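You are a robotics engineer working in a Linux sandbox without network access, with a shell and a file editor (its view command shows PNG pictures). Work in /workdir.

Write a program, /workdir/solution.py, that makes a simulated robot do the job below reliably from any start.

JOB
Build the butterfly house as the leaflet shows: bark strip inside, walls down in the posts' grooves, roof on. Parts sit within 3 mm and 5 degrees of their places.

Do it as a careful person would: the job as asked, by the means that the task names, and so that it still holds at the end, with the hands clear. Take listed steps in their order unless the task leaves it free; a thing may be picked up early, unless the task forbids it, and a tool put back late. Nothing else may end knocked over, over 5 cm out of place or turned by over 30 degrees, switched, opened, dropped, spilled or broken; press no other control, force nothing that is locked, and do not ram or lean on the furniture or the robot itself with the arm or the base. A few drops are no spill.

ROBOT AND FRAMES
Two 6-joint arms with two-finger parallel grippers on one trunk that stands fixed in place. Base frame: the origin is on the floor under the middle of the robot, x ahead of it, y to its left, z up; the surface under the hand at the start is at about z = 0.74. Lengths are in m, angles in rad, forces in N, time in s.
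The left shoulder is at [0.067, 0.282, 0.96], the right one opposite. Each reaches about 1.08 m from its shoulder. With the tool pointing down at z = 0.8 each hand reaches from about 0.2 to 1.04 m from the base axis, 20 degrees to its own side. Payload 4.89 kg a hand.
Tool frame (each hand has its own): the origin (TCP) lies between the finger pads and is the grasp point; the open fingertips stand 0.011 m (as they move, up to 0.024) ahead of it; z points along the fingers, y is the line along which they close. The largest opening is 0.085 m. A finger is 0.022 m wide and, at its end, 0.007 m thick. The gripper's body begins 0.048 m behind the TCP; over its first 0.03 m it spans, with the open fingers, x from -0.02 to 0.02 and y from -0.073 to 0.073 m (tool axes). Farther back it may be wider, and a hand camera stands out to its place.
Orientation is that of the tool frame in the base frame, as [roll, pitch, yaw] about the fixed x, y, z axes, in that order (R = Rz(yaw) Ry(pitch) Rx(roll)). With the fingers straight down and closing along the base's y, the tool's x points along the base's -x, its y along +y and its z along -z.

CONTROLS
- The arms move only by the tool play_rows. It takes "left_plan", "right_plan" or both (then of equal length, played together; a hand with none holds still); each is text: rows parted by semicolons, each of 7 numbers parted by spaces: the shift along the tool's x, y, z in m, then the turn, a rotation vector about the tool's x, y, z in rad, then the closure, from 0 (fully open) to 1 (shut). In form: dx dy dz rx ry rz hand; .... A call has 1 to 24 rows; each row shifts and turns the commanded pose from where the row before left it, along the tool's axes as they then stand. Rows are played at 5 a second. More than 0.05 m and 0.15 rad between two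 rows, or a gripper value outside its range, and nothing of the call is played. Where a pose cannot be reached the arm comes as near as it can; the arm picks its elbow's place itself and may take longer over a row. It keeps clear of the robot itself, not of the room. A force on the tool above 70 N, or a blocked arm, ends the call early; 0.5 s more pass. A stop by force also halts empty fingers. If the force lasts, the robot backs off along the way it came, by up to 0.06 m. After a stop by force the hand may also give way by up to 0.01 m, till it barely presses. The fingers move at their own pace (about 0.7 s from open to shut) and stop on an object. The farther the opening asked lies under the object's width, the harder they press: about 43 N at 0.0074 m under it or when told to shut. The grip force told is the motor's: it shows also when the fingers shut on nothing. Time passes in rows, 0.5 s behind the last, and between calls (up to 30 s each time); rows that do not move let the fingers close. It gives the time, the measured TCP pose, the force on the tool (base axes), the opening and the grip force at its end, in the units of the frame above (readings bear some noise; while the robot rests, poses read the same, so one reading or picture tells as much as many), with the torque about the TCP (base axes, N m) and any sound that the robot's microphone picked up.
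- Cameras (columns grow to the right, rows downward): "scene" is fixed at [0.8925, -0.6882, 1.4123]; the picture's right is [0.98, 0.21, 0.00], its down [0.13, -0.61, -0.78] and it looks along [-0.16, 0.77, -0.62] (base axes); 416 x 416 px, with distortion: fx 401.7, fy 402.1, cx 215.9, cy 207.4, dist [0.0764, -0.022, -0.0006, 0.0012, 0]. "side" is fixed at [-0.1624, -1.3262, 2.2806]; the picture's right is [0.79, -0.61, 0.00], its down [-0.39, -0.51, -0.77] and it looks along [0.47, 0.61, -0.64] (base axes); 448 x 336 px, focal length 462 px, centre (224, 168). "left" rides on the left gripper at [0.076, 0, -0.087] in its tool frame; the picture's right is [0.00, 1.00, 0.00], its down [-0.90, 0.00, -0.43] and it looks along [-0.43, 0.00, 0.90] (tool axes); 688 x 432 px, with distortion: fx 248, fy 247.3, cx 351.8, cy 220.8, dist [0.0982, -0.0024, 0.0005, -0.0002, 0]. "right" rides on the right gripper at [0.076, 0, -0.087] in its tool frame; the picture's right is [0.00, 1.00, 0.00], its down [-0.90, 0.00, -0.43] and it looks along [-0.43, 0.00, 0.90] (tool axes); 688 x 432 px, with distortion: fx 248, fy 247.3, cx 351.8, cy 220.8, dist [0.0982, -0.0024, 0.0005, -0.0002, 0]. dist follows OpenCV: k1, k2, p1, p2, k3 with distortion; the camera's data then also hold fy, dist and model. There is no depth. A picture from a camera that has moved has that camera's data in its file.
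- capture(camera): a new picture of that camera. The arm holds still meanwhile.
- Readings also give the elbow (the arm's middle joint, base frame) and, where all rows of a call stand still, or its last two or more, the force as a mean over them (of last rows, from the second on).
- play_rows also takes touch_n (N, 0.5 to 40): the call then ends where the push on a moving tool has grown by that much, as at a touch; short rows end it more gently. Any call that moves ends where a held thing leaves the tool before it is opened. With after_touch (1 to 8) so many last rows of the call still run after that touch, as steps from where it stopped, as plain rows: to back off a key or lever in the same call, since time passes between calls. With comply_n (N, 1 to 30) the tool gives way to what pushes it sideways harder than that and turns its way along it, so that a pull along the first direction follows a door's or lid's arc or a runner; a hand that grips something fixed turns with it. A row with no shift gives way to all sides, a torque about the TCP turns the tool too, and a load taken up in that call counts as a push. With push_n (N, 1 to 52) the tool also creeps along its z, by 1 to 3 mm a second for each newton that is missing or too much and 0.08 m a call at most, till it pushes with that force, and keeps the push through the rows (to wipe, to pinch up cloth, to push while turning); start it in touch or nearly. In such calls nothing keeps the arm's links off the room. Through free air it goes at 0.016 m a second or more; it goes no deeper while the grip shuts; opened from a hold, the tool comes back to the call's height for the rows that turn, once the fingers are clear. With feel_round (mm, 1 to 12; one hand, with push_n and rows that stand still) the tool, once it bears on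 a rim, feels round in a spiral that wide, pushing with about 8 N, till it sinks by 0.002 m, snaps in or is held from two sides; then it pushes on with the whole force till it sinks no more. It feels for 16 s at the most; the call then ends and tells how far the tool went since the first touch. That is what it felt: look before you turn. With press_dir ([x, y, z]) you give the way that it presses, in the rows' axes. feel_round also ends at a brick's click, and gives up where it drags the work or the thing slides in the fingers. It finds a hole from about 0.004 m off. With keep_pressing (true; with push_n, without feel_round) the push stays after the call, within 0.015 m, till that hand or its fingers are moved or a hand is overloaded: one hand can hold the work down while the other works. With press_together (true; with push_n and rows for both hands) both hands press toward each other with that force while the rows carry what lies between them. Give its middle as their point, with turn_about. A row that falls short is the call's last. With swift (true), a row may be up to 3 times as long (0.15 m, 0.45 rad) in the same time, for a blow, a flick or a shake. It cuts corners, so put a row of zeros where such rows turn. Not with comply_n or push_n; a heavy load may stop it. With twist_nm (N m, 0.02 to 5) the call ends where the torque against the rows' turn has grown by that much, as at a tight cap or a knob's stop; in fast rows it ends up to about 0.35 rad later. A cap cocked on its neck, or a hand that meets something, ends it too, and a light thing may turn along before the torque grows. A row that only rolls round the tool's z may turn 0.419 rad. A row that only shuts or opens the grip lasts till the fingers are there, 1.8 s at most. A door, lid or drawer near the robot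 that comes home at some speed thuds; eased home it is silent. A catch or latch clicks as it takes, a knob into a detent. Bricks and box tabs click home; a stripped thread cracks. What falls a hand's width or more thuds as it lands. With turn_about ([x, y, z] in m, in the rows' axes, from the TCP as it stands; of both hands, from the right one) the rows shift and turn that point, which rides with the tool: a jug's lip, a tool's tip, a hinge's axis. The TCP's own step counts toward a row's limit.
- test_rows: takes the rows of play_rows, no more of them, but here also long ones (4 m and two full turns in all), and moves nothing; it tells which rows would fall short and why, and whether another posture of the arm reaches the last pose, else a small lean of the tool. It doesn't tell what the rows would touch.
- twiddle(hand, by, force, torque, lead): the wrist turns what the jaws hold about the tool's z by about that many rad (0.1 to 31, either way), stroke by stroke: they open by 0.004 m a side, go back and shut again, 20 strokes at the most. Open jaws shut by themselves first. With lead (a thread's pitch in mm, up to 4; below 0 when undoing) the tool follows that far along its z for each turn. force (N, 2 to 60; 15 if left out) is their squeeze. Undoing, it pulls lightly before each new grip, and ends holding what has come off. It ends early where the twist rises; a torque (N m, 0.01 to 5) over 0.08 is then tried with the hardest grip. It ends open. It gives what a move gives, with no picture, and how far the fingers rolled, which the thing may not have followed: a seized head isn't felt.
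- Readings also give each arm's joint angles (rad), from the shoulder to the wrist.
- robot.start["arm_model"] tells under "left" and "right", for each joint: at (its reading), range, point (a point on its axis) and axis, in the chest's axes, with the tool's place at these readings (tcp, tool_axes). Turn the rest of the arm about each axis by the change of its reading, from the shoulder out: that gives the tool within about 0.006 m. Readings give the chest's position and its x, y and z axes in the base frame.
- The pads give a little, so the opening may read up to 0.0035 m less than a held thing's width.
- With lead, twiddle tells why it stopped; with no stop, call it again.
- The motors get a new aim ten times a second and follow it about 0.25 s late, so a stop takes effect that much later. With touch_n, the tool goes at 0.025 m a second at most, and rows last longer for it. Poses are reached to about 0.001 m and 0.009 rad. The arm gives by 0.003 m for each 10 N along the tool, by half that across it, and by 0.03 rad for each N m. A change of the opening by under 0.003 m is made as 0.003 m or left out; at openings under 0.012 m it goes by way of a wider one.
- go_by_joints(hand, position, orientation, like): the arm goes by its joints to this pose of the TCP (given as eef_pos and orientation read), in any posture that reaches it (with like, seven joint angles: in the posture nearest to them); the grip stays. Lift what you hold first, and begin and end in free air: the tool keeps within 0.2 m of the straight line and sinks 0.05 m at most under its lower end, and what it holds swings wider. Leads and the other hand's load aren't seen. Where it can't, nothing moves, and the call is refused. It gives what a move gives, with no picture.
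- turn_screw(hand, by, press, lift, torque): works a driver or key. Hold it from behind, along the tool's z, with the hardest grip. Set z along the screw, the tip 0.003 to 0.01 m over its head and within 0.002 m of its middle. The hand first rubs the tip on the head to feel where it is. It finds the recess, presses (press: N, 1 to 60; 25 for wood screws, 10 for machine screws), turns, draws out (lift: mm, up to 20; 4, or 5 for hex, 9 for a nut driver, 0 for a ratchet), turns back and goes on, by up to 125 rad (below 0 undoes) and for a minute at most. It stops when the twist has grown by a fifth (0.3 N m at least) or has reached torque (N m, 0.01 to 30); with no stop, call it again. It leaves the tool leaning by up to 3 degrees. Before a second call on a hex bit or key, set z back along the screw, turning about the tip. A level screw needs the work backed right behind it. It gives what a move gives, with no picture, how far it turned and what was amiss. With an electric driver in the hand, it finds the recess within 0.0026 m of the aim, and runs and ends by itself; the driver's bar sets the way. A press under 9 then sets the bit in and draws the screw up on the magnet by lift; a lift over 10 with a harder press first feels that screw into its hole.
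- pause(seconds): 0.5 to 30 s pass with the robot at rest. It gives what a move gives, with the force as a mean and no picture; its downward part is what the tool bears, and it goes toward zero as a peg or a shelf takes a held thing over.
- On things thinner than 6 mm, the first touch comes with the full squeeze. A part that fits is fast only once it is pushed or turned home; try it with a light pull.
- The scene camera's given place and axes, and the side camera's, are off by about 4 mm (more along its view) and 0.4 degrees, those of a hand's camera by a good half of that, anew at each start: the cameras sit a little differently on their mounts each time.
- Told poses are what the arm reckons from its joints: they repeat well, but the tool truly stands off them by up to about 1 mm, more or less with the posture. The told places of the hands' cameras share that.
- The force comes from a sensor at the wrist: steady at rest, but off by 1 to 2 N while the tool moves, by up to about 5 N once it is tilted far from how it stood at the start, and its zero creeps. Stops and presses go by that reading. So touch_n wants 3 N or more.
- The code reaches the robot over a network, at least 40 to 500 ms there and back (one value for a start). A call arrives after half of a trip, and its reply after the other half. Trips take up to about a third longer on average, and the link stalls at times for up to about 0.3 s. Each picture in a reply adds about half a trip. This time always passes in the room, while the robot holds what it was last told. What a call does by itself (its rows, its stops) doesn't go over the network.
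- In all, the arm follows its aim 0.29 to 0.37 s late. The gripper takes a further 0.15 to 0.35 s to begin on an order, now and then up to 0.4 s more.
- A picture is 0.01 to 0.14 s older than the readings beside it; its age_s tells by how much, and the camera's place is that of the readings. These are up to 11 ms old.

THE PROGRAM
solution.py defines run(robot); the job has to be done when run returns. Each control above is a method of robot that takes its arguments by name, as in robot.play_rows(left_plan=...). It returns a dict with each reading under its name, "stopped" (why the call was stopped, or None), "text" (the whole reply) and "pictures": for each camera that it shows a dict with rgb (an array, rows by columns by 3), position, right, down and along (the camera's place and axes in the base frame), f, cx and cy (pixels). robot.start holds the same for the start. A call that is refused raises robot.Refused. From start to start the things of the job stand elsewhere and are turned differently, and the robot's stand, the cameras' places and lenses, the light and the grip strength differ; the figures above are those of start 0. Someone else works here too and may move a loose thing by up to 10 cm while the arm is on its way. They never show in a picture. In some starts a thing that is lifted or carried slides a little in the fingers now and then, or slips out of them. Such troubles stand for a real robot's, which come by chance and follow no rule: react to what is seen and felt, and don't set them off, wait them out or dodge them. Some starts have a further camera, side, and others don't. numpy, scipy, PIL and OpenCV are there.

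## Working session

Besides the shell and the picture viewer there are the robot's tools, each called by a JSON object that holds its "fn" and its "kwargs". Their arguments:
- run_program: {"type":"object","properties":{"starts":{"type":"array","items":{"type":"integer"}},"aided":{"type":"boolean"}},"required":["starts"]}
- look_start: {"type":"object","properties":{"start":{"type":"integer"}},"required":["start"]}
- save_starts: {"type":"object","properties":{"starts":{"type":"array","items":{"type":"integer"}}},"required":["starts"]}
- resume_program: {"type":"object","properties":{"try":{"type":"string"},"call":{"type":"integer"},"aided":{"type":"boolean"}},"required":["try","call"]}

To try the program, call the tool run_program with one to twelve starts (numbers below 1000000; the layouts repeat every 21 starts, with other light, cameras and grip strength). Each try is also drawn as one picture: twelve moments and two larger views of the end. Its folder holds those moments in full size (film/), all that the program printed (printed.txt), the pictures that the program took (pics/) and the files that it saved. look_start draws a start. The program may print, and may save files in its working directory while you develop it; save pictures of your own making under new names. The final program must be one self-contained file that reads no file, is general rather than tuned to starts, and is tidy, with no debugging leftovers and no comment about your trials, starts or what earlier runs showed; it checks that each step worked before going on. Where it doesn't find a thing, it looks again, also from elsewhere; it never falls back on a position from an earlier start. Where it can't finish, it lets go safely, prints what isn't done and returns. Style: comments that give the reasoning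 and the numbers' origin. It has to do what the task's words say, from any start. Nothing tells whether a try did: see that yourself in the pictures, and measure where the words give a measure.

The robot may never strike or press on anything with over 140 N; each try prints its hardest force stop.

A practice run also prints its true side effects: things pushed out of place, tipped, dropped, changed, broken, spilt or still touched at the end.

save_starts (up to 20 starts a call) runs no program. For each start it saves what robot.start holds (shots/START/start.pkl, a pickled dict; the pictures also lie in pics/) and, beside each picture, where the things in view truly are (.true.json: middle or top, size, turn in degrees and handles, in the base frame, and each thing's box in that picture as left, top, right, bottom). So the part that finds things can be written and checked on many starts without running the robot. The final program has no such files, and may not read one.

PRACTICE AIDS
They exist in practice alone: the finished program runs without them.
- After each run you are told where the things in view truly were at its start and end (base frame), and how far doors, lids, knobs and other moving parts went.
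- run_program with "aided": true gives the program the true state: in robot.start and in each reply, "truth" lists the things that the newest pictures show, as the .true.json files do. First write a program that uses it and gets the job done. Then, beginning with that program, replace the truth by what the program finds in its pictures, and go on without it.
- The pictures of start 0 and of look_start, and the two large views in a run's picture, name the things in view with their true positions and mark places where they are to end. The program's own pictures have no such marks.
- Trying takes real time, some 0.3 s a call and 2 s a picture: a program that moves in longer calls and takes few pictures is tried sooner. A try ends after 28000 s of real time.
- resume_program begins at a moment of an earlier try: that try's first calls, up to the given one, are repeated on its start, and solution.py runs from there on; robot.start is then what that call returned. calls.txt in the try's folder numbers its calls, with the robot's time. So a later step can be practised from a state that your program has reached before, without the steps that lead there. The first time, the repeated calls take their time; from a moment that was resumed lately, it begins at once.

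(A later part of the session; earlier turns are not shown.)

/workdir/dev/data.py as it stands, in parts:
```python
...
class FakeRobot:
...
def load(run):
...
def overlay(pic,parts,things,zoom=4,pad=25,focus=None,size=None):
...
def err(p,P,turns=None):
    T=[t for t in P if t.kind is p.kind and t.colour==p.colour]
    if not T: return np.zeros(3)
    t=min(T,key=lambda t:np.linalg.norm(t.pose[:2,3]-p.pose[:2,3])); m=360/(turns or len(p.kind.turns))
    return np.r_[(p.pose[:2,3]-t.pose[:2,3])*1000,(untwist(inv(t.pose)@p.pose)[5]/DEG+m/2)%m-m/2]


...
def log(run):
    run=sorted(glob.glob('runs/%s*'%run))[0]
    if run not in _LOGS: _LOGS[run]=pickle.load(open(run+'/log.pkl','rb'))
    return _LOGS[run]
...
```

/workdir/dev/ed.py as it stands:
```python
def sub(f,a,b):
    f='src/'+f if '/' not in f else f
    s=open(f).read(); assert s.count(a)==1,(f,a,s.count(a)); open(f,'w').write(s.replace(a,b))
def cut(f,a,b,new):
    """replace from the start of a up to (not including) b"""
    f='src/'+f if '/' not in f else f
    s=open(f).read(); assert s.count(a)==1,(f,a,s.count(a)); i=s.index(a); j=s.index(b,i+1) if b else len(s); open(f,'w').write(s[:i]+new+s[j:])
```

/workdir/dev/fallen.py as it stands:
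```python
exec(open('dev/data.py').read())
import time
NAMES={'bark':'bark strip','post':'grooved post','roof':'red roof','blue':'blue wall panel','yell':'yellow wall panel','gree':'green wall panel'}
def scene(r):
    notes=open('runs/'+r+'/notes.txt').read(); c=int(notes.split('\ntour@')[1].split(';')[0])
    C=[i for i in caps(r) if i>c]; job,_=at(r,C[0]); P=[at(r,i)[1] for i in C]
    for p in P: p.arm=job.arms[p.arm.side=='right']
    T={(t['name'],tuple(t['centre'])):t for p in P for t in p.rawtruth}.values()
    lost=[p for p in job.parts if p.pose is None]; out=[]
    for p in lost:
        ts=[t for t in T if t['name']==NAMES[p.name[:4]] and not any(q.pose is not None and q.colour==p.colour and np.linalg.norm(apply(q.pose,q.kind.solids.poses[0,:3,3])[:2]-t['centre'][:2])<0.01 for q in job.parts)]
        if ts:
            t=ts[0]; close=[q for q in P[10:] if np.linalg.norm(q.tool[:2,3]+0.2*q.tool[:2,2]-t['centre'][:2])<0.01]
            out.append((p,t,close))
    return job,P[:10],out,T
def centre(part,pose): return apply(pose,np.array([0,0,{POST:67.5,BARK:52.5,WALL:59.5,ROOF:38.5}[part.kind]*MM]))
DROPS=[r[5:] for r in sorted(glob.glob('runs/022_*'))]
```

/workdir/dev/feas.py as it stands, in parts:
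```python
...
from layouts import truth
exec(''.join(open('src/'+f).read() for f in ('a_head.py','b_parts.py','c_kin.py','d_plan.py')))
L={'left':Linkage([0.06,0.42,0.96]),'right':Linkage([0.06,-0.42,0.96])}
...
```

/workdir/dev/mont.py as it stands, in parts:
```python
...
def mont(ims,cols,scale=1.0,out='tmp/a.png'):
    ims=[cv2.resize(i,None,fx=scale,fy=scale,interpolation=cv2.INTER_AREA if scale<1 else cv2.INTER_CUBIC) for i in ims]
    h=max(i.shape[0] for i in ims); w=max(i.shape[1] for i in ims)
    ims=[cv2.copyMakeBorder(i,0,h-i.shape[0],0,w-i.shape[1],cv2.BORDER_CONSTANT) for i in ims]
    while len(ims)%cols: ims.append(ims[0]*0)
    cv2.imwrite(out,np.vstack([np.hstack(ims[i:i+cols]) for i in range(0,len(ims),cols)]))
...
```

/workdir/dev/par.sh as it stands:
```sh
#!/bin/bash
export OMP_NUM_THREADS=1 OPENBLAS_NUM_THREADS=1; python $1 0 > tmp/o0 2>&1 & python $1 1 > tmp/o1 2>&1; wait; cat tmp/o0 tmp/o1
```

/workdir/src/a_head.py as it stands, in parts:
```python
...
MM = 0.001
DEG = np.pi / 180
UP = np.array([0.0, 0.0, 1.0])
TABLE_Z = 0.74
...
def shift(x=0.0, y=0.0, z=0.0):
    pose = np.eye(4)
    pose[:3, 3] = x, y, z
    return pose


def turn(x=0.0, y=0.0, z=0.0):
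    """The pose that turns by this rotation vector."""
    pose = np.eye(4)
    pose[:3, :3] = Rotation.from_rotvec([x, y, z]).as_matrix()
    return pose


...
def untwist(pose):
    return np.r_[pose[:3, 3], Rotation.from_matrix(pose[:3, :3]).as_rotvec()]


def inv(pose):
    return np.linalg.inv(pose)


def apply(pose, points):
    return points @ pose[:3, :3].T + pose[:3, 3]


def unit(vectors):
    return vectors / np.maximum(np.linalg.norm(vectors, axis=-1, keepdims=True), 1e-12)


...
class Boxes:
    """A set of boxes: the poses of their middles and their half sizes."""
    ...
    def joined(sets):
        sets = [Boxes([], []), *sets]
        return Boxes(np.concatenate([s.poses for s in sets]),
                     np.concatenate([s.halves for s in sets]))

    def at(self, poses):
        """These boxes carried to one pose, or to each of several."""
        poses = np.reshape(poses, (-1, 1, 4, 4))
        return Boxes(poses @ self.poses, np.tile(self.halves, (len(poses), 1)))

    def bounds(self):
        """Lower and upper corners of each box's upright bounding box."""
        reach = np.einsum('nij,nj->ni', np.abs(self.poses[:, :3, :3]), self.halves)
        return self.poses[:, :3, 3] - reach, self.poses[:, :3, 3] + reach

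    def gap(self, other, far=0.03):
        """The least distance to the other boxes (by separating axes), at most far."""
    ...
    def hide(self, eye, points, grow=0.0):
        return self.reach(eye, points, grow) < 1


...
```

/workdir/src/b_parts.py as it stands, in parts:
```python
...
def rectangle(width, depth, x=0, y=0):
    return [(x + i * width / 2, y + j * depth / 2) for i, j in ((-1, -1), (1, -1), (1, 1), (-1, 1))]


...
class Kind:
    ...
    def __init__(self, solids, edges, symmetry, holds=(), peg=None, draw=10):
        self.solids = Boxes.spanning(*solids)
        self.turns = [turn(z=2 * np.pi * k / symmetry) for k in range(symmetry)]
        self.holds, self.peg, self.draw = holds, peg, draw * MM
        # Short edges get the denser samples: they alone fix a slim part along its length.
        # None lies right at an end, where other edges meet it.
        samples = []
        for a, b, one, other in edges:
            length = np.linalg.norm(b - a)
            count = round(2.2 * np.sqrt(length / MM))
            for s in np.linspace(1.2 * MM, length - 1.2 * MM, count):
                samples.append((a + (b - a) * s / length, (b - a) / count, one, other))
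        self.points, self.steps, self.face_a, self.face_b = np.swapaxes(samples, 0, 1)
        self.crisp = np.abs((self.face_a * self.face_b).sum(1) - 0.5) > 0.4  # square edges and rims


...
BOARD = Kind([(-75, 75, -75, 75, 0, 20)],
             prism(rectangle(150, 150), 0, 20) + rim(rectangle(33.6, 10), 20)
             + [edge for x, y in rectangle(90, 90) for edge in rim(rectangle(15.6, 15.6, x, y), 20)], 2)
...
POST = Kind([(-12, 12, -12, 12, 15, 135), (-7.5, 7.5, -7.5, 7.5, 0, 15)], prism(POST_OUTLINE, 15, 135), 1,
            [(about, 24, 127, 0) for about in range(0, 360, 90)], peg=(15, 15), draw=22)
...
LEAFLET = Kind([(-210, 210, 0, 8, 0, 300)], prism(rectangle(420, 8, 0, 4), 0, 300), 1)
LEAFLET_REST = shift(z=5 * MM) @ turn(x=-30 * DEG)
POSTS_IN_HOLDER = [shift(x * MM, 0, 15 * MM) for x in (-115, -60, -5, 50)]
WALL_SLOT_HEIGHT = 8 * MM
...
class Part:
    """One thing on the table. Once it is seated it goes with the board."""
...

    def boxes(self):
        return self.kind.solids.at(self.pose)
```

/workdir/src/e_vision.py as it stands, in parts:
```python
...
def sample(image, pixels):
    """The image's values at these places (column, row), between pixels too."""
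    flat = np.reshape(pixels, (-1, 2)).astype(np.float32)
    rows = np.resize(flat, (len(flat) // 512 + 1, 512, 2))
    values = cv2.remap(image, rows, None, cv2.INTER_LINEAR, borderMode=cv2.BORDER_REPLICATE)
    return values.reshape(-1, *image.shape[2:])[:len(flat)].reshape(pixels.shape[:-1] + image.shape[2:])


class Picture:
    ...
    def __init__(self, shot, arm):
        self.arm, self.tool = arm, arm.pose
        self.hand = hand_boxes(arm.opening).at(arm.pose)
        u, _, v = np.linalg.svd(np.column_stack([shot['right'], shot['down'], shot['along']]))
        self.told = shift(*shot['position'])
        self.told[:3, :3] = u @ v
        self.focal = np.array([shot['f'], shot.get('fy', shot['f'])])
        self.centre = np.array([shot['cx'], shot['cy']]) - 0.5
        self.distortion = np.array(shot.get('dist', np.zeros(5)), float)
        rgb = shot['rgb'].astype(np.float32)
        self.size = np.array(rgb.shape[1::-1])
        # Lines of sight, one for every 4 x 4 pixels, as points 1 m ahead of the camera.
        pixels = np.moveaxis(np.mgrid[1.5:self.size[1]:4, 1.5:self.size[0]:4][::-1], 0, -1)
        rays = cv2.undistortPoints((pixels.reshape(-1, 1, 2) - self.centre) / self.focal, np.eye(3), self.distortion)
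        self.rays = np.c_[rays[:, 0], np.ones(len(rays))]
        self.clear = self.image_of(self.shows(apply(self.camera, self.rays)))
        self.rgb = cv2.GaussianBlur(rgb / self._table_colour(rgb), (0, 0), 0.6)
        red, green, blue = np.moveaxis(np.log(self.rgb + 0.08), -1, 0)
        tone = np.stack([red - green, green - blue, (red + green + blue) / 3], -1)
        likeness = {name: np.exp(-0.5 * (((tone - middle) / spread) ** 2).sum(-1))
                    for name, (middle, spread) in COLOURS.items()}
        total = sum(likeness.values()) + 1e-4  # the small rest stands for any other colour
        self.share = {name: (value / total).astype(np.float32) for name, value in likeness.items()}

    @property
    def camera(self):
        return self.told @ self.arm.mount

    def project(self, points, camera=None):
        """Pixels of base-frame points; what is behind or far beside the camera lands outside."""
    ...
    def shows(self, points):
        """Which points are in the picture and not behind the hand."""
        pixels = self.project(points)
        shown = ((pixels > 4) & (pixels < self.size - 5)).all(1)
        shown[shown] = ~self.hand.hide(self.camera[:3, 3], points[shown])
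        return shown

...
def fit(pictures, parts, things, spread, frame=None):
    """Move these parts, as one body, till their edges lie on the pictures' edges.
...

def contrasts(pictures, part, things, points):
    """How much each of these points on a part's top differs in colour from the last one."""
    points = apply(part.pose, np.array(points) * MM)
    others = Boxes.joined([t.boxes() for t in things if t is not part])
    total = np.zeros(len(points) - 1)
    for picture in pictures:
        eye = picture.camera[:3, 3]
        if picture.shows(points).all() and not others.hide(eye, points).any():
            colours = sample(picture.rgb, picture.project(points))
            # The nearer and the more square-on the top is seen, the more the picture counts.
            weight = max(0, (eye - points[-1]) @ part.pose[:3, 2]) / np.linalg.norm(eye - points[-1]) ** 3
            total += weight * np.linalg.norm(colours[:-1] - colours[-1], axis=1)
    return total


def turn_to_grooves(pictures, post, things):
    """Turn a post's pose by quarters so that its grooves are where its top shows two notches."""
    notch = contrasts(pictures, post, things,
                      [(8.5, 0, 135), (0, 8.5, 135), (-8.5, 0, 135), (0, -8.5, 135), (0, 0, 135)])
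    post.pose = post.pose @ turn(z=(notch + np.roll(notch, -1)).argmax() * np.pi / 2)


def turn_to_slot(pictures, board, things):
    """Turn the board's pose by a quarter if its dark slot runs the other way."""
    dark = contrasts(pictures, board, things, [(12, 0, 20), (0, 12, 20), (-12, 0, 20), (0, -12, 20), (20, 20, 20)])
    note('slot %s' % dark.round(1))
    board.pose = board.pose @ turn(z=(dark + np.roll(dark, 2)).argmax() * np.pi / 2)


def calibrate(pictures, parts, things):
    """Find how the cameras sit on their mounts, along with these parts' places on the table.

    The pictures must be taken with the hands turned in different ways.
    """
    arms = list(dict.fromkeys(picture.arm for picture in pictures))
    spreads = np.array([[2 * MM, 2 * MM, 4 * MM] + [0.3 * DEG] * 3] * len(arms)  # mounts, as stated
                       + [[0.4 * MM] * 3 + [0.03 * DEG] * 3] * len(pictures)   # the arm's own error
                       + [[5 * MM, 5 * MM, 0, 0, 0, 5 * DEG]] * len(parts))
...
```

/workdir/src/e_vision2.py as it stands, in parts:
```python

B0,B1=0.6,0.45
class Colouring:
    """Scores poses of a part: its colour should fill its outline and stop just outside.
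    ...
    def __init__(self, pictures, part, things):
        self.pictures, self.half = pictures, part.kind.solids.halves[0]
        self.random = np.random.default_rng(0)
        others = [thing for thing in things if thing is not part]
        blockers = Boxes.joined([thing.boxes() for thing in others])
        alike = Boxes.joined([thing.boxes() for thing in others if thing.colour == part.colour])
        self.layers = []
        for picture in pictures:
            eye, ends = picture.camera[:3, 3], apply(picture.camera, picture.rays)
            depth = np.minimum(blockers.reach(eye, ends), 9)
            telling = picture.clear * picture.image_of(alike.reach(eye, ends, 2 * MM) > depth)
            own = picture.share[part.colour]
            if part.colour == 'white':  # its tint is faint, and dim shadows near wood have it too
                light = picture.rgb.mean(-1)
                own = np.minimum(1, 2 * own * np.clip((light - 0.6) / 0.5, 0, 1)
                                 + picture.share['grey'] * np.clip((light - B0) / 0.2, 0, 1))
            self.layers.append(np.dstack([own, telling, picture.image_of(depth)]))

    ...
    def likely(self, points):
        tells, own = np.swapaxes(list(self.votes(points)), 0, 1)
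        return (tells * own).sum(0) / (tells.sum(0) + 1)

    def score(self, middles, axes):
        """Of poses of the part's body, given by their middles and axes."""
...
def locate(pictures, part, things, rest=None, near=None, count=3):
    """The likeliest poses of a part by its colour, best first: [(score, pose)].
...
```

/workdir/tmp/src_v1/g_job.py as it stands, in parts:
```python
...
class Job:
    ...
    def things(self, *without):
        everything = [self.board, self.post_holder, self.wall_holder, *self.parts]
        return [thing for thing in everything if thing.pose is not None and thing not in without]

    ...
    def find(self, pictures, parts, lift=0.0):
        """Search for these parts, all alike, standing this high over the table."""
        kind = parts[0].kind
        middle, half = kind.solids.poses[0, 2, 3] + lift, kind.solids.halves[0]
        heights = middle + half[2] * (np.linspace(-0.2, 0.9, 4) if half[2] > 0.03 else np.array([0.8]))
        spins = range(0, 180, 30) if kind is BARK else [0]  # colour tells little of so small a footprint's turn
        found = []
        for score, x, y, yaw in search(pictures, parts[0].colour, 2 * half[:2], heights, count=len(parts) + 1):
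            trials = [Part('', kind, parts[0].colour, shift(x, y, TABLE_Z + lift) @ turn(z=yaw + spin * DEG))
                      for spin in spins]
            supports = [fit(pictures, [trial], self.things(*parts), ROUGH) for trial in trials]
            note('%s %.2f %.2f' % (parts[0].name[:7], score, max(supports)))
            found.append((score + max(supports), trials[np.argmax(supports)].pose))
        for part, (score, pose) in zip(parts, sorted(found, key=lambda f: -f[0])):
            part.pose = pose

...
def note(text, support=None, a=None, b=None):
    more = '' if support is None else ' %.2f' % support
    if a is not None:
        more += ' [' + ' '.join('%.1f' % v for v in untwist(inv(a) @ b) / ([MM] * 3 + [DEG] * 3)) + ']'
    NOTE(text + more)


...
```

```bash
cd /workdir; cat > tmp/e.py <<'E'
exec(open('dev/ed.py').read())
cut('e_vision2.py','''                light = picture''','            self.layers.append','''                own = np.minimum(1, 2 * own * np.clip((picture.rgb.mean(-1) - 0.6) / 0.5, 0, 1)
                                 + np.clip((picture.rgb.min(-1) - 1.12) / 0.2, 0, 1))
''')
sub('e_vision2.py','B0,B1=0.6,0.45\n','')
sub('b_parts.py','''        self.holds, self.peg''','''        self.body, self.half = self.solids.poses[0], self.solids.halves[0]
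        self.upside_down = self.body @ turn(y=np.pi) @ inv(self.body)
        self.holds, self.peg''')
sub('b_parts.py','POSTS_IN_HOLDER =','''# What tells apart the poses of a part that have the same outline, by the part's colour. Each
# mark is a point, a point near it that looks different, and the way from which both are seen.
MARKS = {
    'orange': [((x, 0, 20), (x, 15, 20), UP) for x in (-12, 12)],  # the board's slot
    'white': [((8.5, 0, 135), (0, 0, 135), UP), ((0, 8.5, 135), (0, 0, 135), UP)]  # a post's grooves
    + [((12, 0, z), (12, aside, z), (1, 0, 0)) for z, aside in ((45, 8), (105, -8))]
    + [((0, 12, z), (aside, 12, z), (0, 1, 0)) for z, aside in ((45, 8), (105, -8))]
    + [((7.5 * x, 7.5 * y, 7), (7.5 * x, 7.5 * y, -9), (x, y, 0))  # and its peg
       for x, y in ((1, 0), (0, 1), (-1, 0), (0, -1))],
    'brown': [((x * 19, y * 5, 6), (x * 10, y * 5, 6), (0, y, 0)) for x, y in rectangle(2, 2)],  # shoulders
    'green': [((x * 14, y * 3, 87), (0, y * 3, 87), (0, y, 0)) for x, y in rectangle(2, 2)],  # slots' ends
    'yellow': [((x * 9.5, y * 3, 40), (x * 31, y * 3, 40), (0, y, 0)) for x, y in rectangle(2, 2)],  # wings
    'red': [((0, 0, 77), (x * 50, y * 50, 26), UP) for x, y in rectangle(2, 2)],  # the knob
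}
POSTS_IN_HOLDER =''')
cut('e_vision.py','def contrasts','def calibrate','''def marks_seen(pictures, part, things):
    """Above 0 if the part's marks show where its pose puts them, below 0 if they are missing.

    The nearer and the more square-on a mark is seen, the more it counts.
    """
    if part.colour not in MARKS:
        return 0.0
    points, beside, normals = np.swapaxes(MARKS[part.colour], 0, 1)
    points, beside = apply(part.pose, points * MM), apply(part.pose, beside * MM)
    others = Boxes.joined([t.boxes() for t in things if t is not part])
    total = 0.0
    for picture in pictures:
        eye = picture.camera[:3, 3]
        facing = (normals @ part.pose[:3, :3].T * unit(eye - points)).sum(1)
        weights = np.maximum(facing - 0.25, 0) * (0.2 / np.linalg.norm(eye - points, axis=1)) ** 3
        for ends in (points, beside):
            weights *= picture.shows(ends) & ~others.hide(eye, ends)
        one, other = (np.log(sample(picture.rgb, picture.project(ends)) + 0.08) for ends in (points, beside))
        total += weights @ (np.minimum(np.linalg.norm(one - other, axis=1) / 0.25, 2) - 1)
    return total


def turn_to_marks(pictures, part, things):
    """Of the poses of a square part that differ by quarter turns, take the one that its marks tell."""
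    poses = [part.pose @ turn(z=k * np.pi / 2) for k in range(4)]
    seen = [marks_seen(pictures, part.at(pose), things) for pose in poses]
    part.pose = poses[np.argmax(seen)]


''')
sub('b_parts.py','''    def boxes(self):
        return self.kind''','''    def at(self, pose):
        """Put it there, in the mind."""
        self.pose = pose
        return self

    def middle(self):
        return (self.pose @ self.kind.body)[:3, 3]

    def boxes(self):
        return self.kind''')
s=open('src/g_job.py').read().replace('turn_to_grooves','turn_to_marks').replace('turn_to_slot','turn_to_marks'); open('src/g_job.py','w').write(s)
E
python tmp/e.py; cat >> src/e_vision2.py <<'E'


def levelled(pose):
    """The pose rolled about its z till its x or its y is level, as when a part lies on a face."""
    roll = np.arctan2(pose[2, 1], pose[2, 0])
    return pose @ turn(z=(roll + np.pi / 4) % (np.pi / 2) - np.pi / 4)


def find_loose(pictures, part, things, near=None):
    """Give a part that may lie in any way its likeliest pose. Returns how well colour and edges agree."""
    kind, colouring = part.kind, Colouring(pictures, part, things)
    starts = [] if part.pose is None else [part.pose]
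    for _, pose in locate(pictures, part, things, near=near):
        starts += [pose, levelled(pose)]

    def refine(pose):
        support = fit(pictures, [part.at(pose)], things, [4 * MM] * 3 + [5 * DEG] * 3, shift(*part.middle()))
        return support, part.pose

    supports, poses = zip(*map(refine, starts))
    bodies = np.array(poses) @ kind.body
    scores = supports + colouring.score(bodies[:, :3, 3], bodies[:, :3, :3])
    best = poses[scores.argmax()]
    options = []
    for pose in (best, best @ kind.upside_down):
        support, _ = refine(pose)
        if kind is POST:
            turn_to_marks(pictures, part, things)
            support, _ = refine(part.pose)
        options.append((support + 0.1 * marks_seen(pictures, part, things), part.pose))
        note('  %.2f/%.1f' % (support, marks_seen(pictures, part, things)))
    part.pose = max(options, key=lambda option: option[0])[1]
    return scores.max() / 2
E
cat > tmp/t.py <<'E'
exec(open('dev/fallen.py').read())
ims=[]
for r in DROPS[int(sys.argv[1])::2]:
    job,P,out,T=scene(r)
    leaf=Part('leaflet',LEAFLET,'white'); t0=time.time()
    F=locate(P,leaf,job.things(),LEAFLET_REST); leaf.pose=F[0][1]; s=fit(P,[leaf],job.things(),(15*MM,15*MM,0,0,0,4*DEG))
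    tl=[t for t in T if t['name']=='leaflet']
    print(r,'leaf %.2f %.2f'%(F[0][0],s),tl and ((apply(leaf.pose@inv(LEAFLET_REST),np.array([0,0.0965,0]))[:2]-tl[0]['centre'][:2])*1000).round())
    for p,t,close in out[::-1]:
        t0=time.time(); th=job.things()+[leaf]
        sc,q=locate(P,p,th)[0]; near=p.at(q).middle(); p.pose=None
        pics=close+sorted(P,key=lambda x:np.linalg.norm(x.camera[:3,3]-near))[:3]
        print('  ',p.name[:6],len(close),end=''); s=find_loose(pics,p,th,near)
        print('%.2f %.2f'%(sc,s),((centre(p,p.pose)-t['centre'])*1000).round(),'tilt %d %.0f'%(t['tilt'],np.degrees(np.arccos(p.pose[2,2]))),'%.0fs'%(time.time()-t0))
        if close:
            im=overlay(close[len(close)//2],[p],th,size=250,pad=12); ims.append(im)
            cv2.putText(im,r[9:],(3,14),0,0.5,(0,0,255),1)
mont(ims,7,out='tmp/a%s.png'%sys.argv[1])
E
dev/par.sh tmp/t.py; python dev/mont.py 1 1 tmp/a0.png tmp/a1.png
```

```text
022_start0 leaf 0.47 0.35 [1. 0.]
   green  3  0.72/-0.1;   0.72/0.0; 0.68 0.59 [-0.  0.  1.] tilt 108 108 5s
   blue w 0  0.76/0.0;   0.76/0.0; 0.77 0.76 [-0. -0.  1.] tilt 0 0 3s
   post 1 0  0.45/0.1;   0.48/0.0; 0.49 0.36 [237.  88.   7.] tilt 0 119 4s
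   bark s 3  0.45/0.2;   0.50/1.3; 0.64 0.49 [-0. -1.  1.] tilt 90 91 4s
022_start11 leaf 0.47 0.56 [2. 1.]
   roof 0  0.86/1.8;   0.85/0.0; 0.77 0.85 [-0.  2.  4.] tilt 4 5 3s
   green  3  0.78/-1.6;   0.78/1.9; 0.74 0.79 [-1.  2.  1.] tilt 90 90 5s
   blue w 3  0.73/0.0;   0.72/0.0; 0.58 0.75 [0. 2. 0.] tilt 90 90 4s
   post 2 3  0.50/0.1;   0.64/1.0; 0.72 0.62 [1. 0. 0.] tilt 102 101 6s
   bark s 3  0.49/1.0;   0.43/-0.0; 0.55 0.45 [-1.  3.  2.] tilt 90 88 5s
022_start13 leaf 0.46 0.56 [-0.  0.]
   roof 0  0.84/1.7;   0.84/0.0; 0.74 0.84 [ 0. -1.  3.] tilt 0 0 3s
   yellow 3  0.83/-1.4;   0.83/1.7; 0.71 0.78 [-0.  0.  1.] tilt 90 91 4s
   blue w 3  0.80/0.0;   0.81/0.0; 0.79 0.82 [-1.  0.  1.] tilt 90 90 5s
   post 2 3  0.32/3.0;   0.49/2.8; 0.69 0.42 [-9. -1.  3.] tilt 90 90 5s
   bark s 3  0.50/1.7;   0.45/0.2; 0.59 0.51 [0. 0. 0.] tilt 90 90 5s
022_start16 leaf 0.48 0.57 []
022_start2 leaf 0.50 0.52 [ 0. -0.]
   yellow 3  0.76/-1.7;   0.76/2.3; 0.67 0.77 [-1.  1.  1.] tilt 107 106 4s
   blue w 3  0.83/0.0;   0.83/0.0; 0.69 0.75 [-0. -0.  1.] tilt 70 110 4s
   post 3 3  0.55/3.0;   0.52/1.5; 0.67 0.63 [-1.  1.  0.] tilt 90 90 6s
   bark s 3  0.37/-0.2;   0.42/0.2; 0.61 0.34 [-8.  2. 13.] tilt 90 89 5s
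022_start5 leaf 0.48 0.44 [ 0. -2.]
   yellow 3  0.80/2.1;   0.80/-1.8; 0.66 0.79 [-1. -1.  1.] tilt 96 95 4s
   green  3  0.76/1.6;   0.76/-1.6; 0.72 0.79 [-1. -1.  1.] tilt 90 90 4s
   post 2 3  0.56/3.2;   0.57/1.8; 0.71 0.67 [ 0. -1.  0.] tilt 90 90 6s
   bark s 3  0.54/0.5;   0.63/0.7; 0.64 0.58 [ 0. -1.  0.] tilt 90 89 4s
022_start10 leaf 0.46 0.49 [0. 0.]
   yellow 3  0.77/-1.2;   0.77/1.9; 0.65 0.76 [ 0. -0.  0.] tilt 90 90 4s
   green  3  0.69/-0.0;   0.69/0.0; 0.63 0.72 [ 0. -0. -0.] tilt 180 180 4s
   post 4 3  0.62/1.7;   0.62/3.1; 0.75 0.62 [ 0. -1.  1.] tilt 90 90 5s
   bark s 0  0.56/0.1;   0.47/0.1; 0.73 0.58 [-0.  1. -1.] tilt 0 0 3s
022_start12 leaf 0.43 0.11 [-63.  81.]
   roof 0  0.85/2.2;   0.85/0.0; 0.79 0.83 [-1. -0.  1.] tilt 0 0 3s
   yellow 3  0.83/2.0;   0.83/-1.6; 0.70 0.81 [ 0. -1.  1.] tilt 90 90 4s
   blue w 3  0.79/0.0;   0.79/0.0; 0.73 0.80 [ 0. -1.  1.] tilt 71 110 4s
   post 4 3  0.09/-0.0;   0.08/0.0; 0.48 0.18 [102. -89.   3.] tilt 90 95 5s
   bark s 3  0.43/0.3;   0.50/1.5; 0.70 0.54 [-1.  0.  1.] tilt 90 90 5s
022_start14 leaf 0.47 0.35 [ 1. -1.]
   roof 0  0.88/1.7;   0.88/0.0; 0.76 0.84 [ 1.  0. -0.] tilt 0 0 3s
   yellow 3  0.72/2.0;   0.72/-1.7; 0.61 0.67 [-0. -1.  1.] tilt 106 105 5s
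   green  3  0.79/-0.1;   0.79/1.5; 0.71 0.76 [-0. -0.  0.] tilt 90 90 4s
   post 4 3  0.55/1.3;   0.56/2.1; 0.69 0.58 [-0. -0.  1.] tilt 90 90 6s
   bark s 3  0.46/0.0;   0.53/1.6; 0.55 0.49 [ 0. -1. -0.] tilt 90 90 4s
022_start19 leaf 0.49 0.60 [ 1. -0.]
   roof 0  0.86/2.4;   0.86/0.0; 0.79 0.83 [-0. -1. -1.] tilt 0 0 3s
   green  3  0.26/0.0;   0.26/0.0; 0.27 0.32 [ 570. -649.  806.] tilt 90 50 4s
   blue w 3  0.83/0.0;   0.83/0.0; 0.76 0.83 [-1. -1.  1.] tilt 103 103 4s
   post 4 3  0.61/0.9;   0.63/0.3; 0.76 0.71 [ 0. -1.  1.] tilt 90 90 6s
   bark s 3  0.51/0.0;   0.41/0.0; 0.46 0.41 [503. 473.  23.] tilt 90 69 4s
022_start3 leaf 0.49 0.56 [-0. -1.]
   roof 0  0.87/2.2;   0.87/0.0; 0.77 0.85 [-0. -1.  1.] tilt 5 5 3s
   yellow 3  0.80/0.0;   0.80/-0.0; 0.65 0.80 [-0. -2.  0.] tilt 90 90 4s
   blue w 0  0.61/0.0;   0.61/0.0; 0.70 0.62 [-5.  5.  6.] tilt 2 2 3s
   post 3 3  0.45/0.8;   0.46/-0.1; 0.70 0.53 [-1. -0.  1.] tilt 90 90 5s
   bark s 0  0.61/0.0;   0.58/0.1; 0.78 0.58 [-1.  2.  5.] tilt 0 1 3s
022_start9 leaf 0.55 0.46 [-0.  1.]
   green  3  0.64/2.0;   0.64/-1.7; 0.76 0.74 [-1. -1.  2.] tilt 90 90 5s
   blue w 3  0.73/0.0;   0.73/0.0; 0.81 0.78 [-0.  0.  1.] tilt 90 90 4s
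   post 4 3  0.38/0.4;   0.39/0.7; 0.69 0.55 [-0. -0.  1.] tilt 90 90 6s
   bark s 0  0.70/0.0;   0.76/0.0; 0.73 0.61 [-3.  5. 35.] tilt 0 178 4s
```

View /workdir/tmp/a.png

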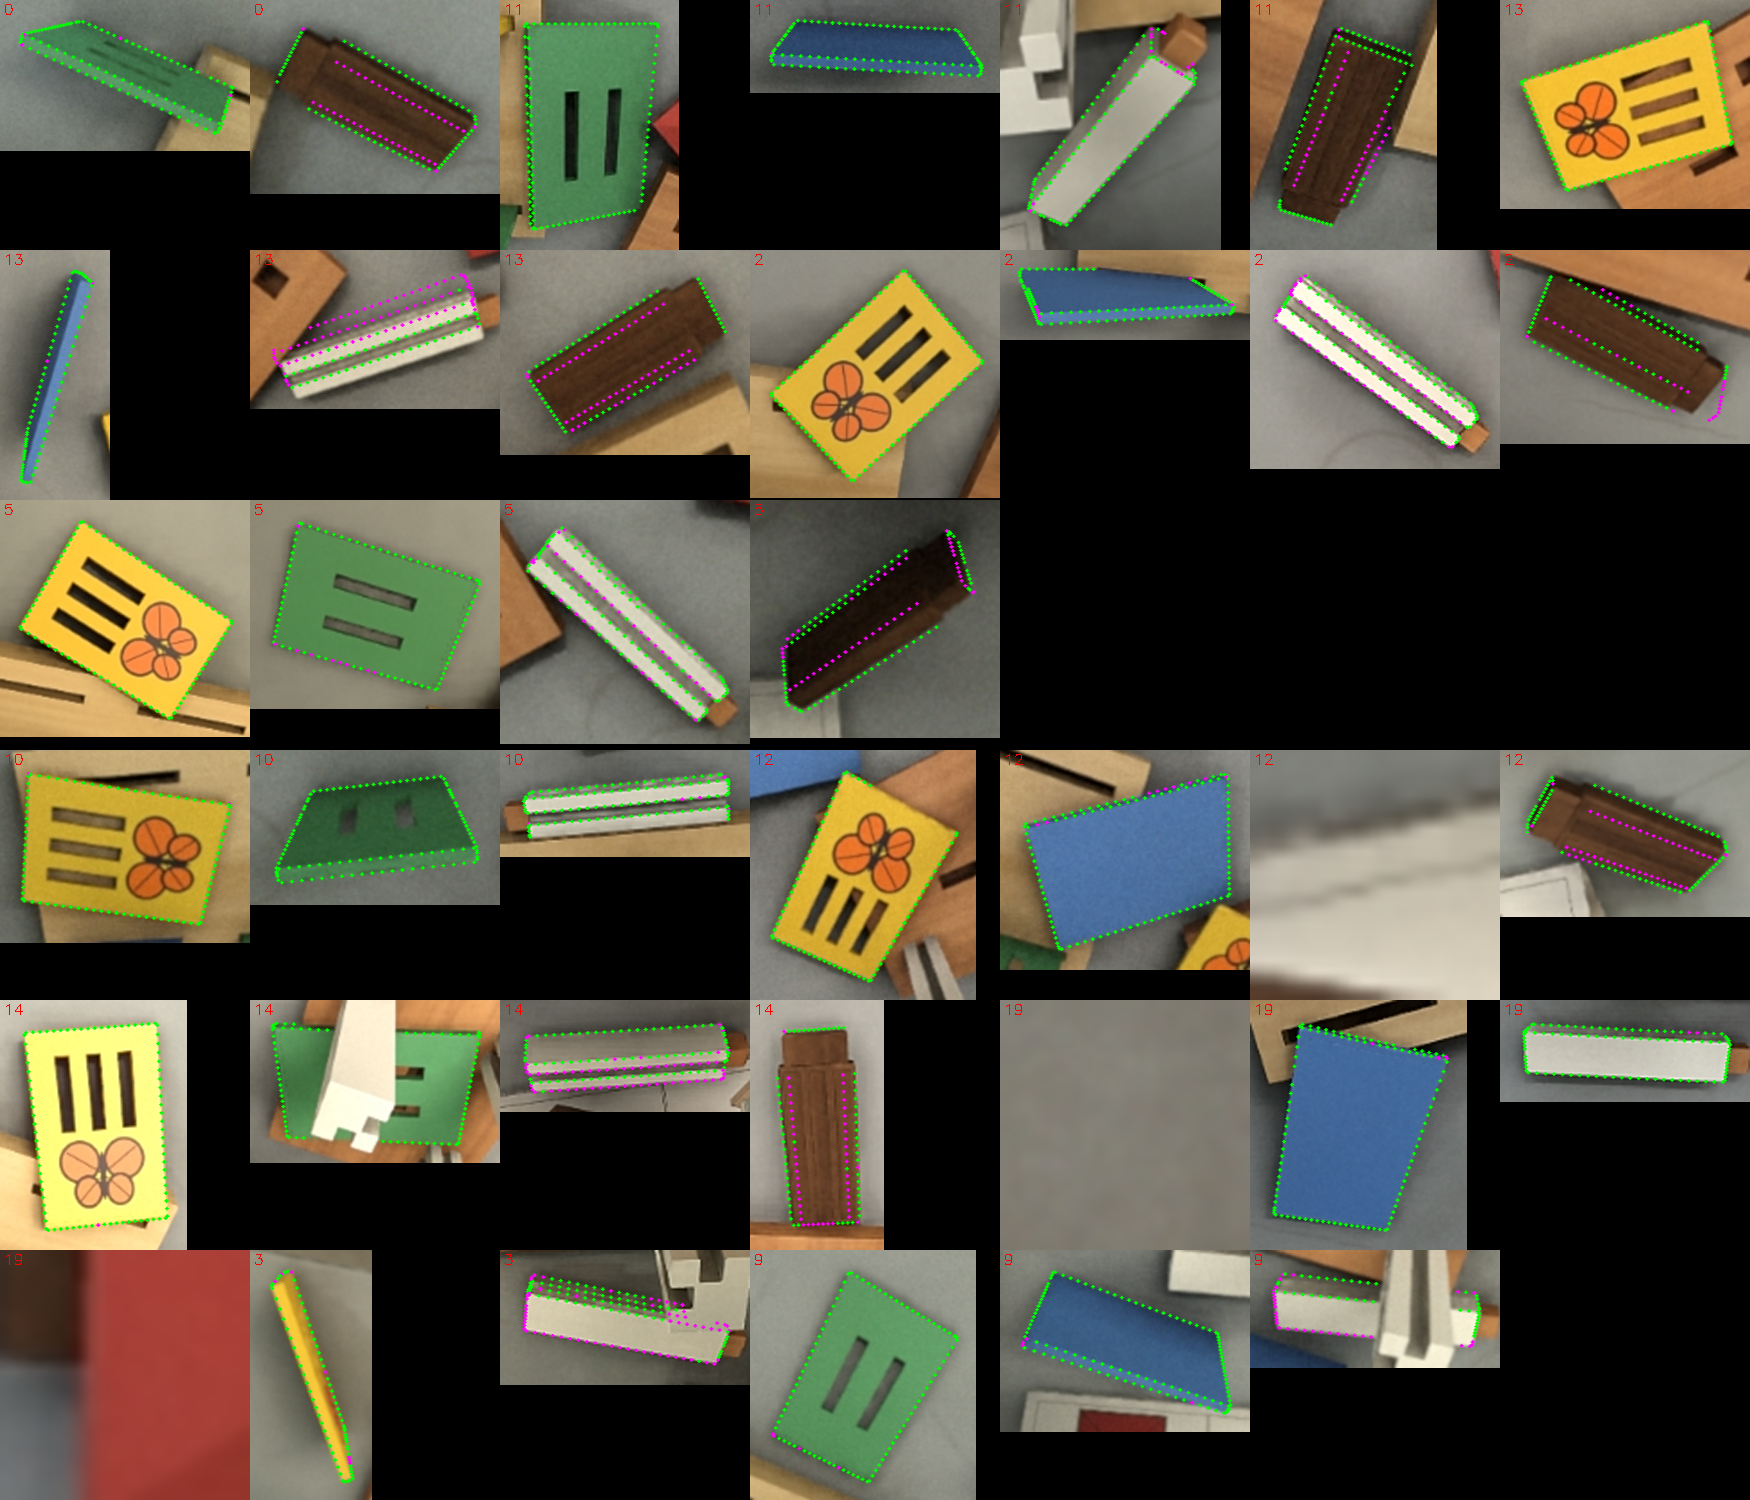

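```bash
cd /workdir; cat > tmp/e.py <<'E'
exec(open('dev/ed.py').read())
sub('e_vision.py','''for name, value in likeness.items()}
''','''for name, value in likeness.items()}
        # White has only a faint tint; where it is lit, it is brighter than the table in all channels.
        self.share['white'] = np.maximum(self.share['white'], np.clip((self.rgb.min(-1) - 1.12) / 0.2, 0, 1))
''')
cut('e_vision2.py','''            if part.colour == 'white':''','            self.layers.append','''            if part.colour == 'white':  # dim shadows near wood have that tint too
                own = np.minimum(1, 2 * own * np.clip((picture.rgb.mean(-1) - 0.6) / 0.5, 0, 1))
''')
sub('b_parts.py','''np.abs((self.face_a * self.face_b).sum(1) - 0.5) > 0.4  #''','''np.abs((self.face_a * self.face_b).sum(1) - 0.5) > 0.49  #''')
cut('e_vision2.py','def levelled',None,'''def settled(part, pose, things):
    """The pose laid flat on its lowest face, on the table or on what stands there."""
    body = pose @ part.kind.body
    axis = np.abs(body[2, :3]).argmax()
    normal = body[:3, axis] * np.sign(body[2, axis])
    flat = turn(*unit(np.cross(normal, UP)) * np.arccos(min(normal[2], 1))) @ body
    flat[:3, 3] = *body[:2, 3], TABLE_Z + part.kind.half[axis]
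    others = Boxes.joined([thing.boxes() for thing in things if thing is not part])
    poses = [shift(z=lift * MM) @ flat @ inv(part.kind.body) for lift in (0, 20, 30)]  # board, holders
    return next((pose for pose in poses if part.kind.solids.at(pose).gap(others) > -6 * MM), poses[0])


def find_loose(pictures, part, things, near=None):
    """Give a part that may lie in any way its likeliest pose. Returns how well colour and edges agree."""
    kind, colouring = part.kind, Colouring(pictures, part, things)
    starts = [] if part.pose is None else [part.pose]
    for _, pose in locate(pictures, part, things, near=near, count=2):
        starts += [pose, settled(part, pose, things)]

    def best_of(poses, marks_weight):
        options = []
        for pose in poses:
            support = fit(pictures, [part.at(pose)], things, [3 * MM] * 3 + [4 * DEG] * 3, shift(*part.middle()))
            options.append((support, marks_weight * marks_seen(pictures, part, things), part.pose))
        supports, marks, poses = map(np.array, zip(*options))
        bodies = poses @ kind.body
        scores = supports + colouring.score(bodies[:, :3, 3], bodies[:, :3, :3])
        note(' '.join('%.2f/%.2f' % pair for pair in zip(scores, marks)))
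        best = (scores + marks).argmax()
        return scores[best] / 2, poses[best]

    # The outline is the same either way up, and a post's also after a quarter turn.
    spins = [turn(z=k * np.pi / 2) for k in range(4 if kind is POST else 1)]
    _, best = best_of([pose @ flip for pose in starts for flip in (np.eye(4), kind.upside_down)], 0)
    score, part.pose = best_of([best @ flip @ spin for flip in (np.eye(4), kind.upside_down) for spin in spins], 0.1)
    return score
''')
E
python tmp/e.py; cat > tmp/t2.py <<'E'
exec(open('dev/fallen.py').read())
job,P,out,T=scene('022_start12')
leaf=Part('leaflet',LEAFLET,'white'); t=[t for t in T if t['name']=='leaflet'][0]
pose=shift(*t['centre'][:2],TABLE_Z)@turn(z=t['yaw']*DEG)@shift(0,-0.0965,0)@LEAFLET_REST
C=Colouring(P,leaf,job.things()); b=(pose@LEAFLET.body)[None]
print([C.score(b[:,:3,3],b[:,:3,:3]) for _ in range(4)],C.likely(b[:,:3,3]),b[0,:3,3])
for s,q in locate(P,leaf,job.things(),LEAFLET_REST): print(s,untwist(inv(pose@inv(LEAFLET_REST))@q@inv(LEAFLET_REST)))
E
python tmp/t2.py; sed -i "s/^ims=\[\]/ims=[]; NOTE=lambda t:0/" tmp/t.py; dev/par.sh tmp/t.py | grep -v "roof\|yellow\|blue"; python dev/mont.py 1 1 tmp/a0.png tmp/a1.png
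```

```text
[array([0.45]), array([0.41]), array([0.37]), array([0.5])] [0.07] [ 1.17 -0.02  0.87]
0.4227934181690216 [-0.02  0.01  0.    0.    0.   -0.04]
0.4053574800491333 [ 0.    0.01  0.   -0.   -0.    3.11]
0.3806982636451721 [-0.08 -0.08  0.    0.    0.   -0.56]
022_start0 leaf 0.46 0.44 [1. 0.]
   green  30.66 0.77 [-0.  0.  1.] tilt 108 108 5s
   post 1 00.53 0.61 [-2. -1.  5.] tilt 0 1 4s
   bark s 30.67 0.64 [-0. -1.  1.] tilt 90 91 4s
022_start11 leaf 0.47 0.62 [2. 1.]
   green  30.69 0.80 [-1.  2.  1.] tilt 90 90 5s
   post 2 30.73 0.74 [1. 0. 0.] tilt 102 101 6s
   bark s 30.48 0.70 [-0.  2.  1.] tilt 90 90 4s
022_start13 leaf 0.48 0.61 [-0.  0.]
   post 2 30.69 0.72 [0. 0. 1.] tilt 90 90 6s
   bark s 30.60 0.69 [0. 0. 0.] tilt 90 90 4s
022_start16 leaf 0.48 0.58 []
022_start2 leaf 0.52 0.60 [ 0. -0.]
   post 3 30.69 0.75 [-1.  1.  0.] tilt 90 90 6s
   bark s 30.61 0.65 [-2.  0.  1.] tilt 90 89 4s
022_start5 leaf 0.49 0.60 [-0. -1.]
   green  30.71 0.75 [-1. -0.  1.] tilt 90 89 5s
   post 2 30.68 0.75 [ 0. -2.  0.] tilt 90 90 6s
   bark s 30.64 0.42 [ 13.   6. -14.] tilt 90 93 4s
022_start10 leaf 0.48 0.59 [0. 0.]
   green  30.63 0.74 [ 0. -0. -0.] tilt 180 0 4s
   post 4 30.73 0.71 [ 0. -1.  1.] tilt 90 90 6s
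   bark s 00.73 0.70 [ -0.   8. -11.] tilt 0 1 3s
022_start12 leaf 0.42 0.57 [1. 0.]
   post 4 30.71 0.77 [-1.  1.  1.] tilt 90 90 5s
   bark s 30.70 0.66 [-1. -0.  0.] tilt 90 88 5s
022_start14 leaf 0.47 0.53 [ 1. -1.]
   green  30.71 0.74 [-0. -0.  1.] tilt 90 90 4s
   post 4 30.70 0.60 [-0. -0.  1.] tilt 90 90 6s
   bark s 30.56 0.67 [ 0. -1. -0.] tilt 90 90 4s
022_start19 leaf 0.50 0.66 [ 1. -0.]
   green  30.30 0.20 [ 245. -328.  741.] tilt 90 92 4s
   post 4 30.78 0.80 [ 0. -1.  1.] tilt 90 90 6s
   bark s 30.46 0.42 [468. 411.  58.] tilt 90 71 4s
022_start3 leaf 0.48 0.60 [-0. -1.]
   post 3 30.71 0.74 [-1. -0.  1.] tilt 90 90 6s
   bark s 00.78 0.74 [ 1. -3. -2.] tilt 0 0 3s
022_start9 leaf 0.54 0.52 [-0.  1.]
   green  30.76 0.71 [-1. -1.  2.] tilt 90 90 4s
   post 4 30.75 0.62 [ 0. -0.  1.] tilt 90 90 5s
   bark s 00.74 0.69 [ -1.  -2. -13.] tilt 0 0 3s
```

```bash
cd /workdir; cat > tmp/e.py <<'E'
exec(open('dev/ed.py').read())
cut('e_vision2.py','def settled','def find_loose','''def settled(part, pose, things):
    """The pose laid flat on each face that points down at all, on the table or on what stands there."""
    kind, body = part.kind, pose @ part.kind.body
    others = Boxes.joined([thing.boxes() for thing in things if thing is not part])
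    for axis in np.flatnonzero(np.abs(body[2, :3]) > 0.35):
        normal = body[:3, axis] * np.sign(body[2, axis])
        flat = turn(*unit(np.cross(normal, UP)) * np.arccos(min(normal[2], 1))) @ body @ inv(kind.body)
        flat = shift(*body[:3, 3] - (flat @ kind.body)[:3, 3]) @ flat
        drop = kind.solids.at(flat).bounds()[0][:, 2].min() - TABLE_Z
        poses = [shift(z=lift * MM - drop) @ flat for lift in (0, 20, 30)]  # table, board, holders
        yield next((pose for pose in poses if kind.solids.at(pose).gap(others) > -6 * MM), poses[0])


def find_standing(pictures, part, things, rest=np.eye(4)):
    """Give a thing that stands as it should its likeliest pose. Returns how well colour and edges agree."""
    size = np.linalg.norm(part.kind.half[:2])
    options = []
    for score, pose in locate(pictures, part, things, rest):
        support = fit(pictures, [part.at(pose)], things, (6 * MM, 6 * MM, 0, 0, 0, 6 * MM / size))
        options.append(((score + support) / 2, part.pose))
    note(part.name[:6] + ' %.2f' * 3 % tuple(o[0] for o in options))
    score, part.pose = max(options, key=lambda option: option[0])
    return score


''')
sub('e_vision2.py','starts += [pose, settled(part, pose, things)]','starts += [pose, *settled(part, pose, things)]')
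sub('e_vision2.py','''    for _, pose in locate(pictures, part, things, near=near, count=2):
        starts += [pose, *settled(part, pose, things)]
''','''    for _, pose in locate(pictures, part, things, near=near, count=2):
        for either in (pose, pose @ kind.upside_down):
            starts += [either, *settled(part, either, things)]
''')
sub('e_vision2.py','best_of([pose @ flip for pose in starts for flip in (np.eye(4), kind.upside_down)], 0)','best_of(starts, 0)')
E
python tmp/e.py; cat > tmp/t2.py <<'E'
exec(open('dev/fallen.py').read())
NOTE=lambda t:0
runs=sorted(glob.glob('runs/01[34]_*')+glob.glob('runs/02[12]_*'))
for run in runs[int(sys.argv[1])::2]:
    A,P,TR=load(run); P=P[:10]; job=Job(FakeRobot(pickle.load(open(run+'/log.pkl','rb'))[0][2])); TR=list({(q.name,tuple(q.pose[:2,3])):q for p in P for q in p.truth}.values())
    out=[]; t0=time.time()
    def go(p,rest=np.eye(4)):
        s=find_standing(P,p,job.things(),rest); e=err(p,TR,4 if p.kind is BOARD else None)
        out.append('%.2f'%s+('!%s%s'%(p.name[:6],e.round()) if np.abs(e[:2]).max()>5 or abs(e[2])>5 else ''))
    for p in (job.roof,job.board,job.wall_holder,job.post_holder): go(p)
    calibrate(P,job.things(),job.things())
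    go(job.bark)
    for p in (job.blue,*job.greens,job.yellow): go(p,shift(z=8*MM))
    leaf=Part('leaflet',LEAFLET,'white'); go(leaf,LEAFLET_REST)
    print(run[5:],len(P),*out,'%.0fs'%(time.time()-t0),flush=True)
E
timeout 570 dev/par.sh tmp/t2.py || cat tmp/o0 tmp/o1
```

```text
013_start11 10 0.73 0.61 0.48 0.52 0.72 0.73 0.74 0.76 0.74 0.58 20s
014_start13 10 0.62 0.55 0.44 0.48 0.75 0.71 0.76 0.70 0.67 0.50 20s
014_start18 10 0.63 0.57 0.46 0.54 0.71 0.69 0.70 0.70 0.69 0.51 20s
014_start27 10 0.63 0.61 0.45 0.49 0.66 0.69 0.71 0.71 0.68 0.54 19s
021_start0 10 0.54!roof[ 0. -5.  0.] 0.52 0.41 0.48 0.42!bark s[ 4.  4. 25.] 0.74 0.77 0.73 0.70 0.47 17s
021_start10 10 0.64 0.59 0.45 0.49 0.73 0.69 0.75 0.74 0.72 0.53 17s
021_start14 10 0.75 0.58 0.47 0.56 0.68 0.75 0.79 0.77 0.73 0.52 18s
021_start4 10 0.67 0.65 0.51 0.56 0.70 0.71 0.76 0.74 0.71 0.56 18s
021_start7 10 0.60 0.48 0.49 0.49 0.68 0.70 0.74 0.68 0.72 0.52 18s
022_start0 10 0.56 0.57 0.44 0.48 0.43!bark s[ 4.  4. 21.] 0.74 0.76 0.72 0.72 0.47 19s
022_start11 10 0.73 0.63 0.48 0.52 0.72 0.73 0.77 0.74 0.75 0.58 20s
022_start13 10 0.63 0.53 0.46 0.47 0.74 0.71 0.75 0.70 0.67 0.52 20s
022_start16 10 0.61 0.62 0.49 0.51 0.62 0.66 0.73 0.67 0.74 0.55 20s
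022_start2 10 0.63 0.57 0.48 0.50 0.76 0.73 0.75 0.73 0.75 0.54 19s
022_start5 10 0.70 0.63 0.49 0.58 0.68 0.73 0.78 0.75 0.72 0.55 19s
013_start5 10 0.70 0.63 0.49 0.59 0.67 0.74 0.77 0.75 0.72 0.55 20s
014_start16 10 0.61 0.62 0.49 0.51 0.62 0.67 0.72 0.67 0.75 0.55 20s
014_start19 10 0.63 0.50!floor [-5. -3.  0.] 0.42 0.45 0.70 0.78 0.82 0.82 0.77 0.55 19s
014_start35 10 0.70 0.66 0.50 0.58 0.68 0.73 0.77 0.73 0.72 0.56 18s
021_start1 10 0.68 0.55 0.47 0.54 0.63 0.73 0.74 0.68 0.73 0.49 18s
021_start12 10 0.64 0.57 0.47!wall h[ 6.  1. -0.] 0.44 0.63 0.72 0.73 0.73 0.75 0.51 17s
021_start2 10 0.64 0.57 0.49 0.51 0.75 0.73 0.74 0.74 0.75 0.56 17s
021_start6 10 0.69 0.58 0.47 0.57 0.64 0.66 0.71 0.69 0.68 0.49 17s
021_start9 10 0.58 0.56 0.41!wall h[-4. -5. -1.] 0.50!post h[-1. -5.  0.] 0.72 0.68 0.71 0.66 0.69 0.50 18s
022_start10 10 0.64 0.61 0.45 0.49 0.73 0.70 0.75 0.74 0.72 0.51 18s
022_start12 10 0.63 0.57 0.47!wall h[ 6.  2. -0.] 0.47 0.64 0.72 0.74 0.73 0.75 0.51 19s
022_start14 10 0.75 0.60 0.46 0.56 0.69 0.75 0.79 0.76 0.72 0.50 19s
022_start19 10 0.63 0.52 0.42 0.46 0.71 0.78 0.82 0.81 0.77 0.56 19s
022_start3 10 0.65 0.60 0.50 0.45 0.76 0.70 0.73 0.71 0.72 0.55 18s
022_start9 10 0.57 0.57 0.38!wall h[-4. -5. -1.] 0.50!post h[-1. -6.  0.] 0.72 0.67 0.71 0.66 0.68 0.51 19s
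```

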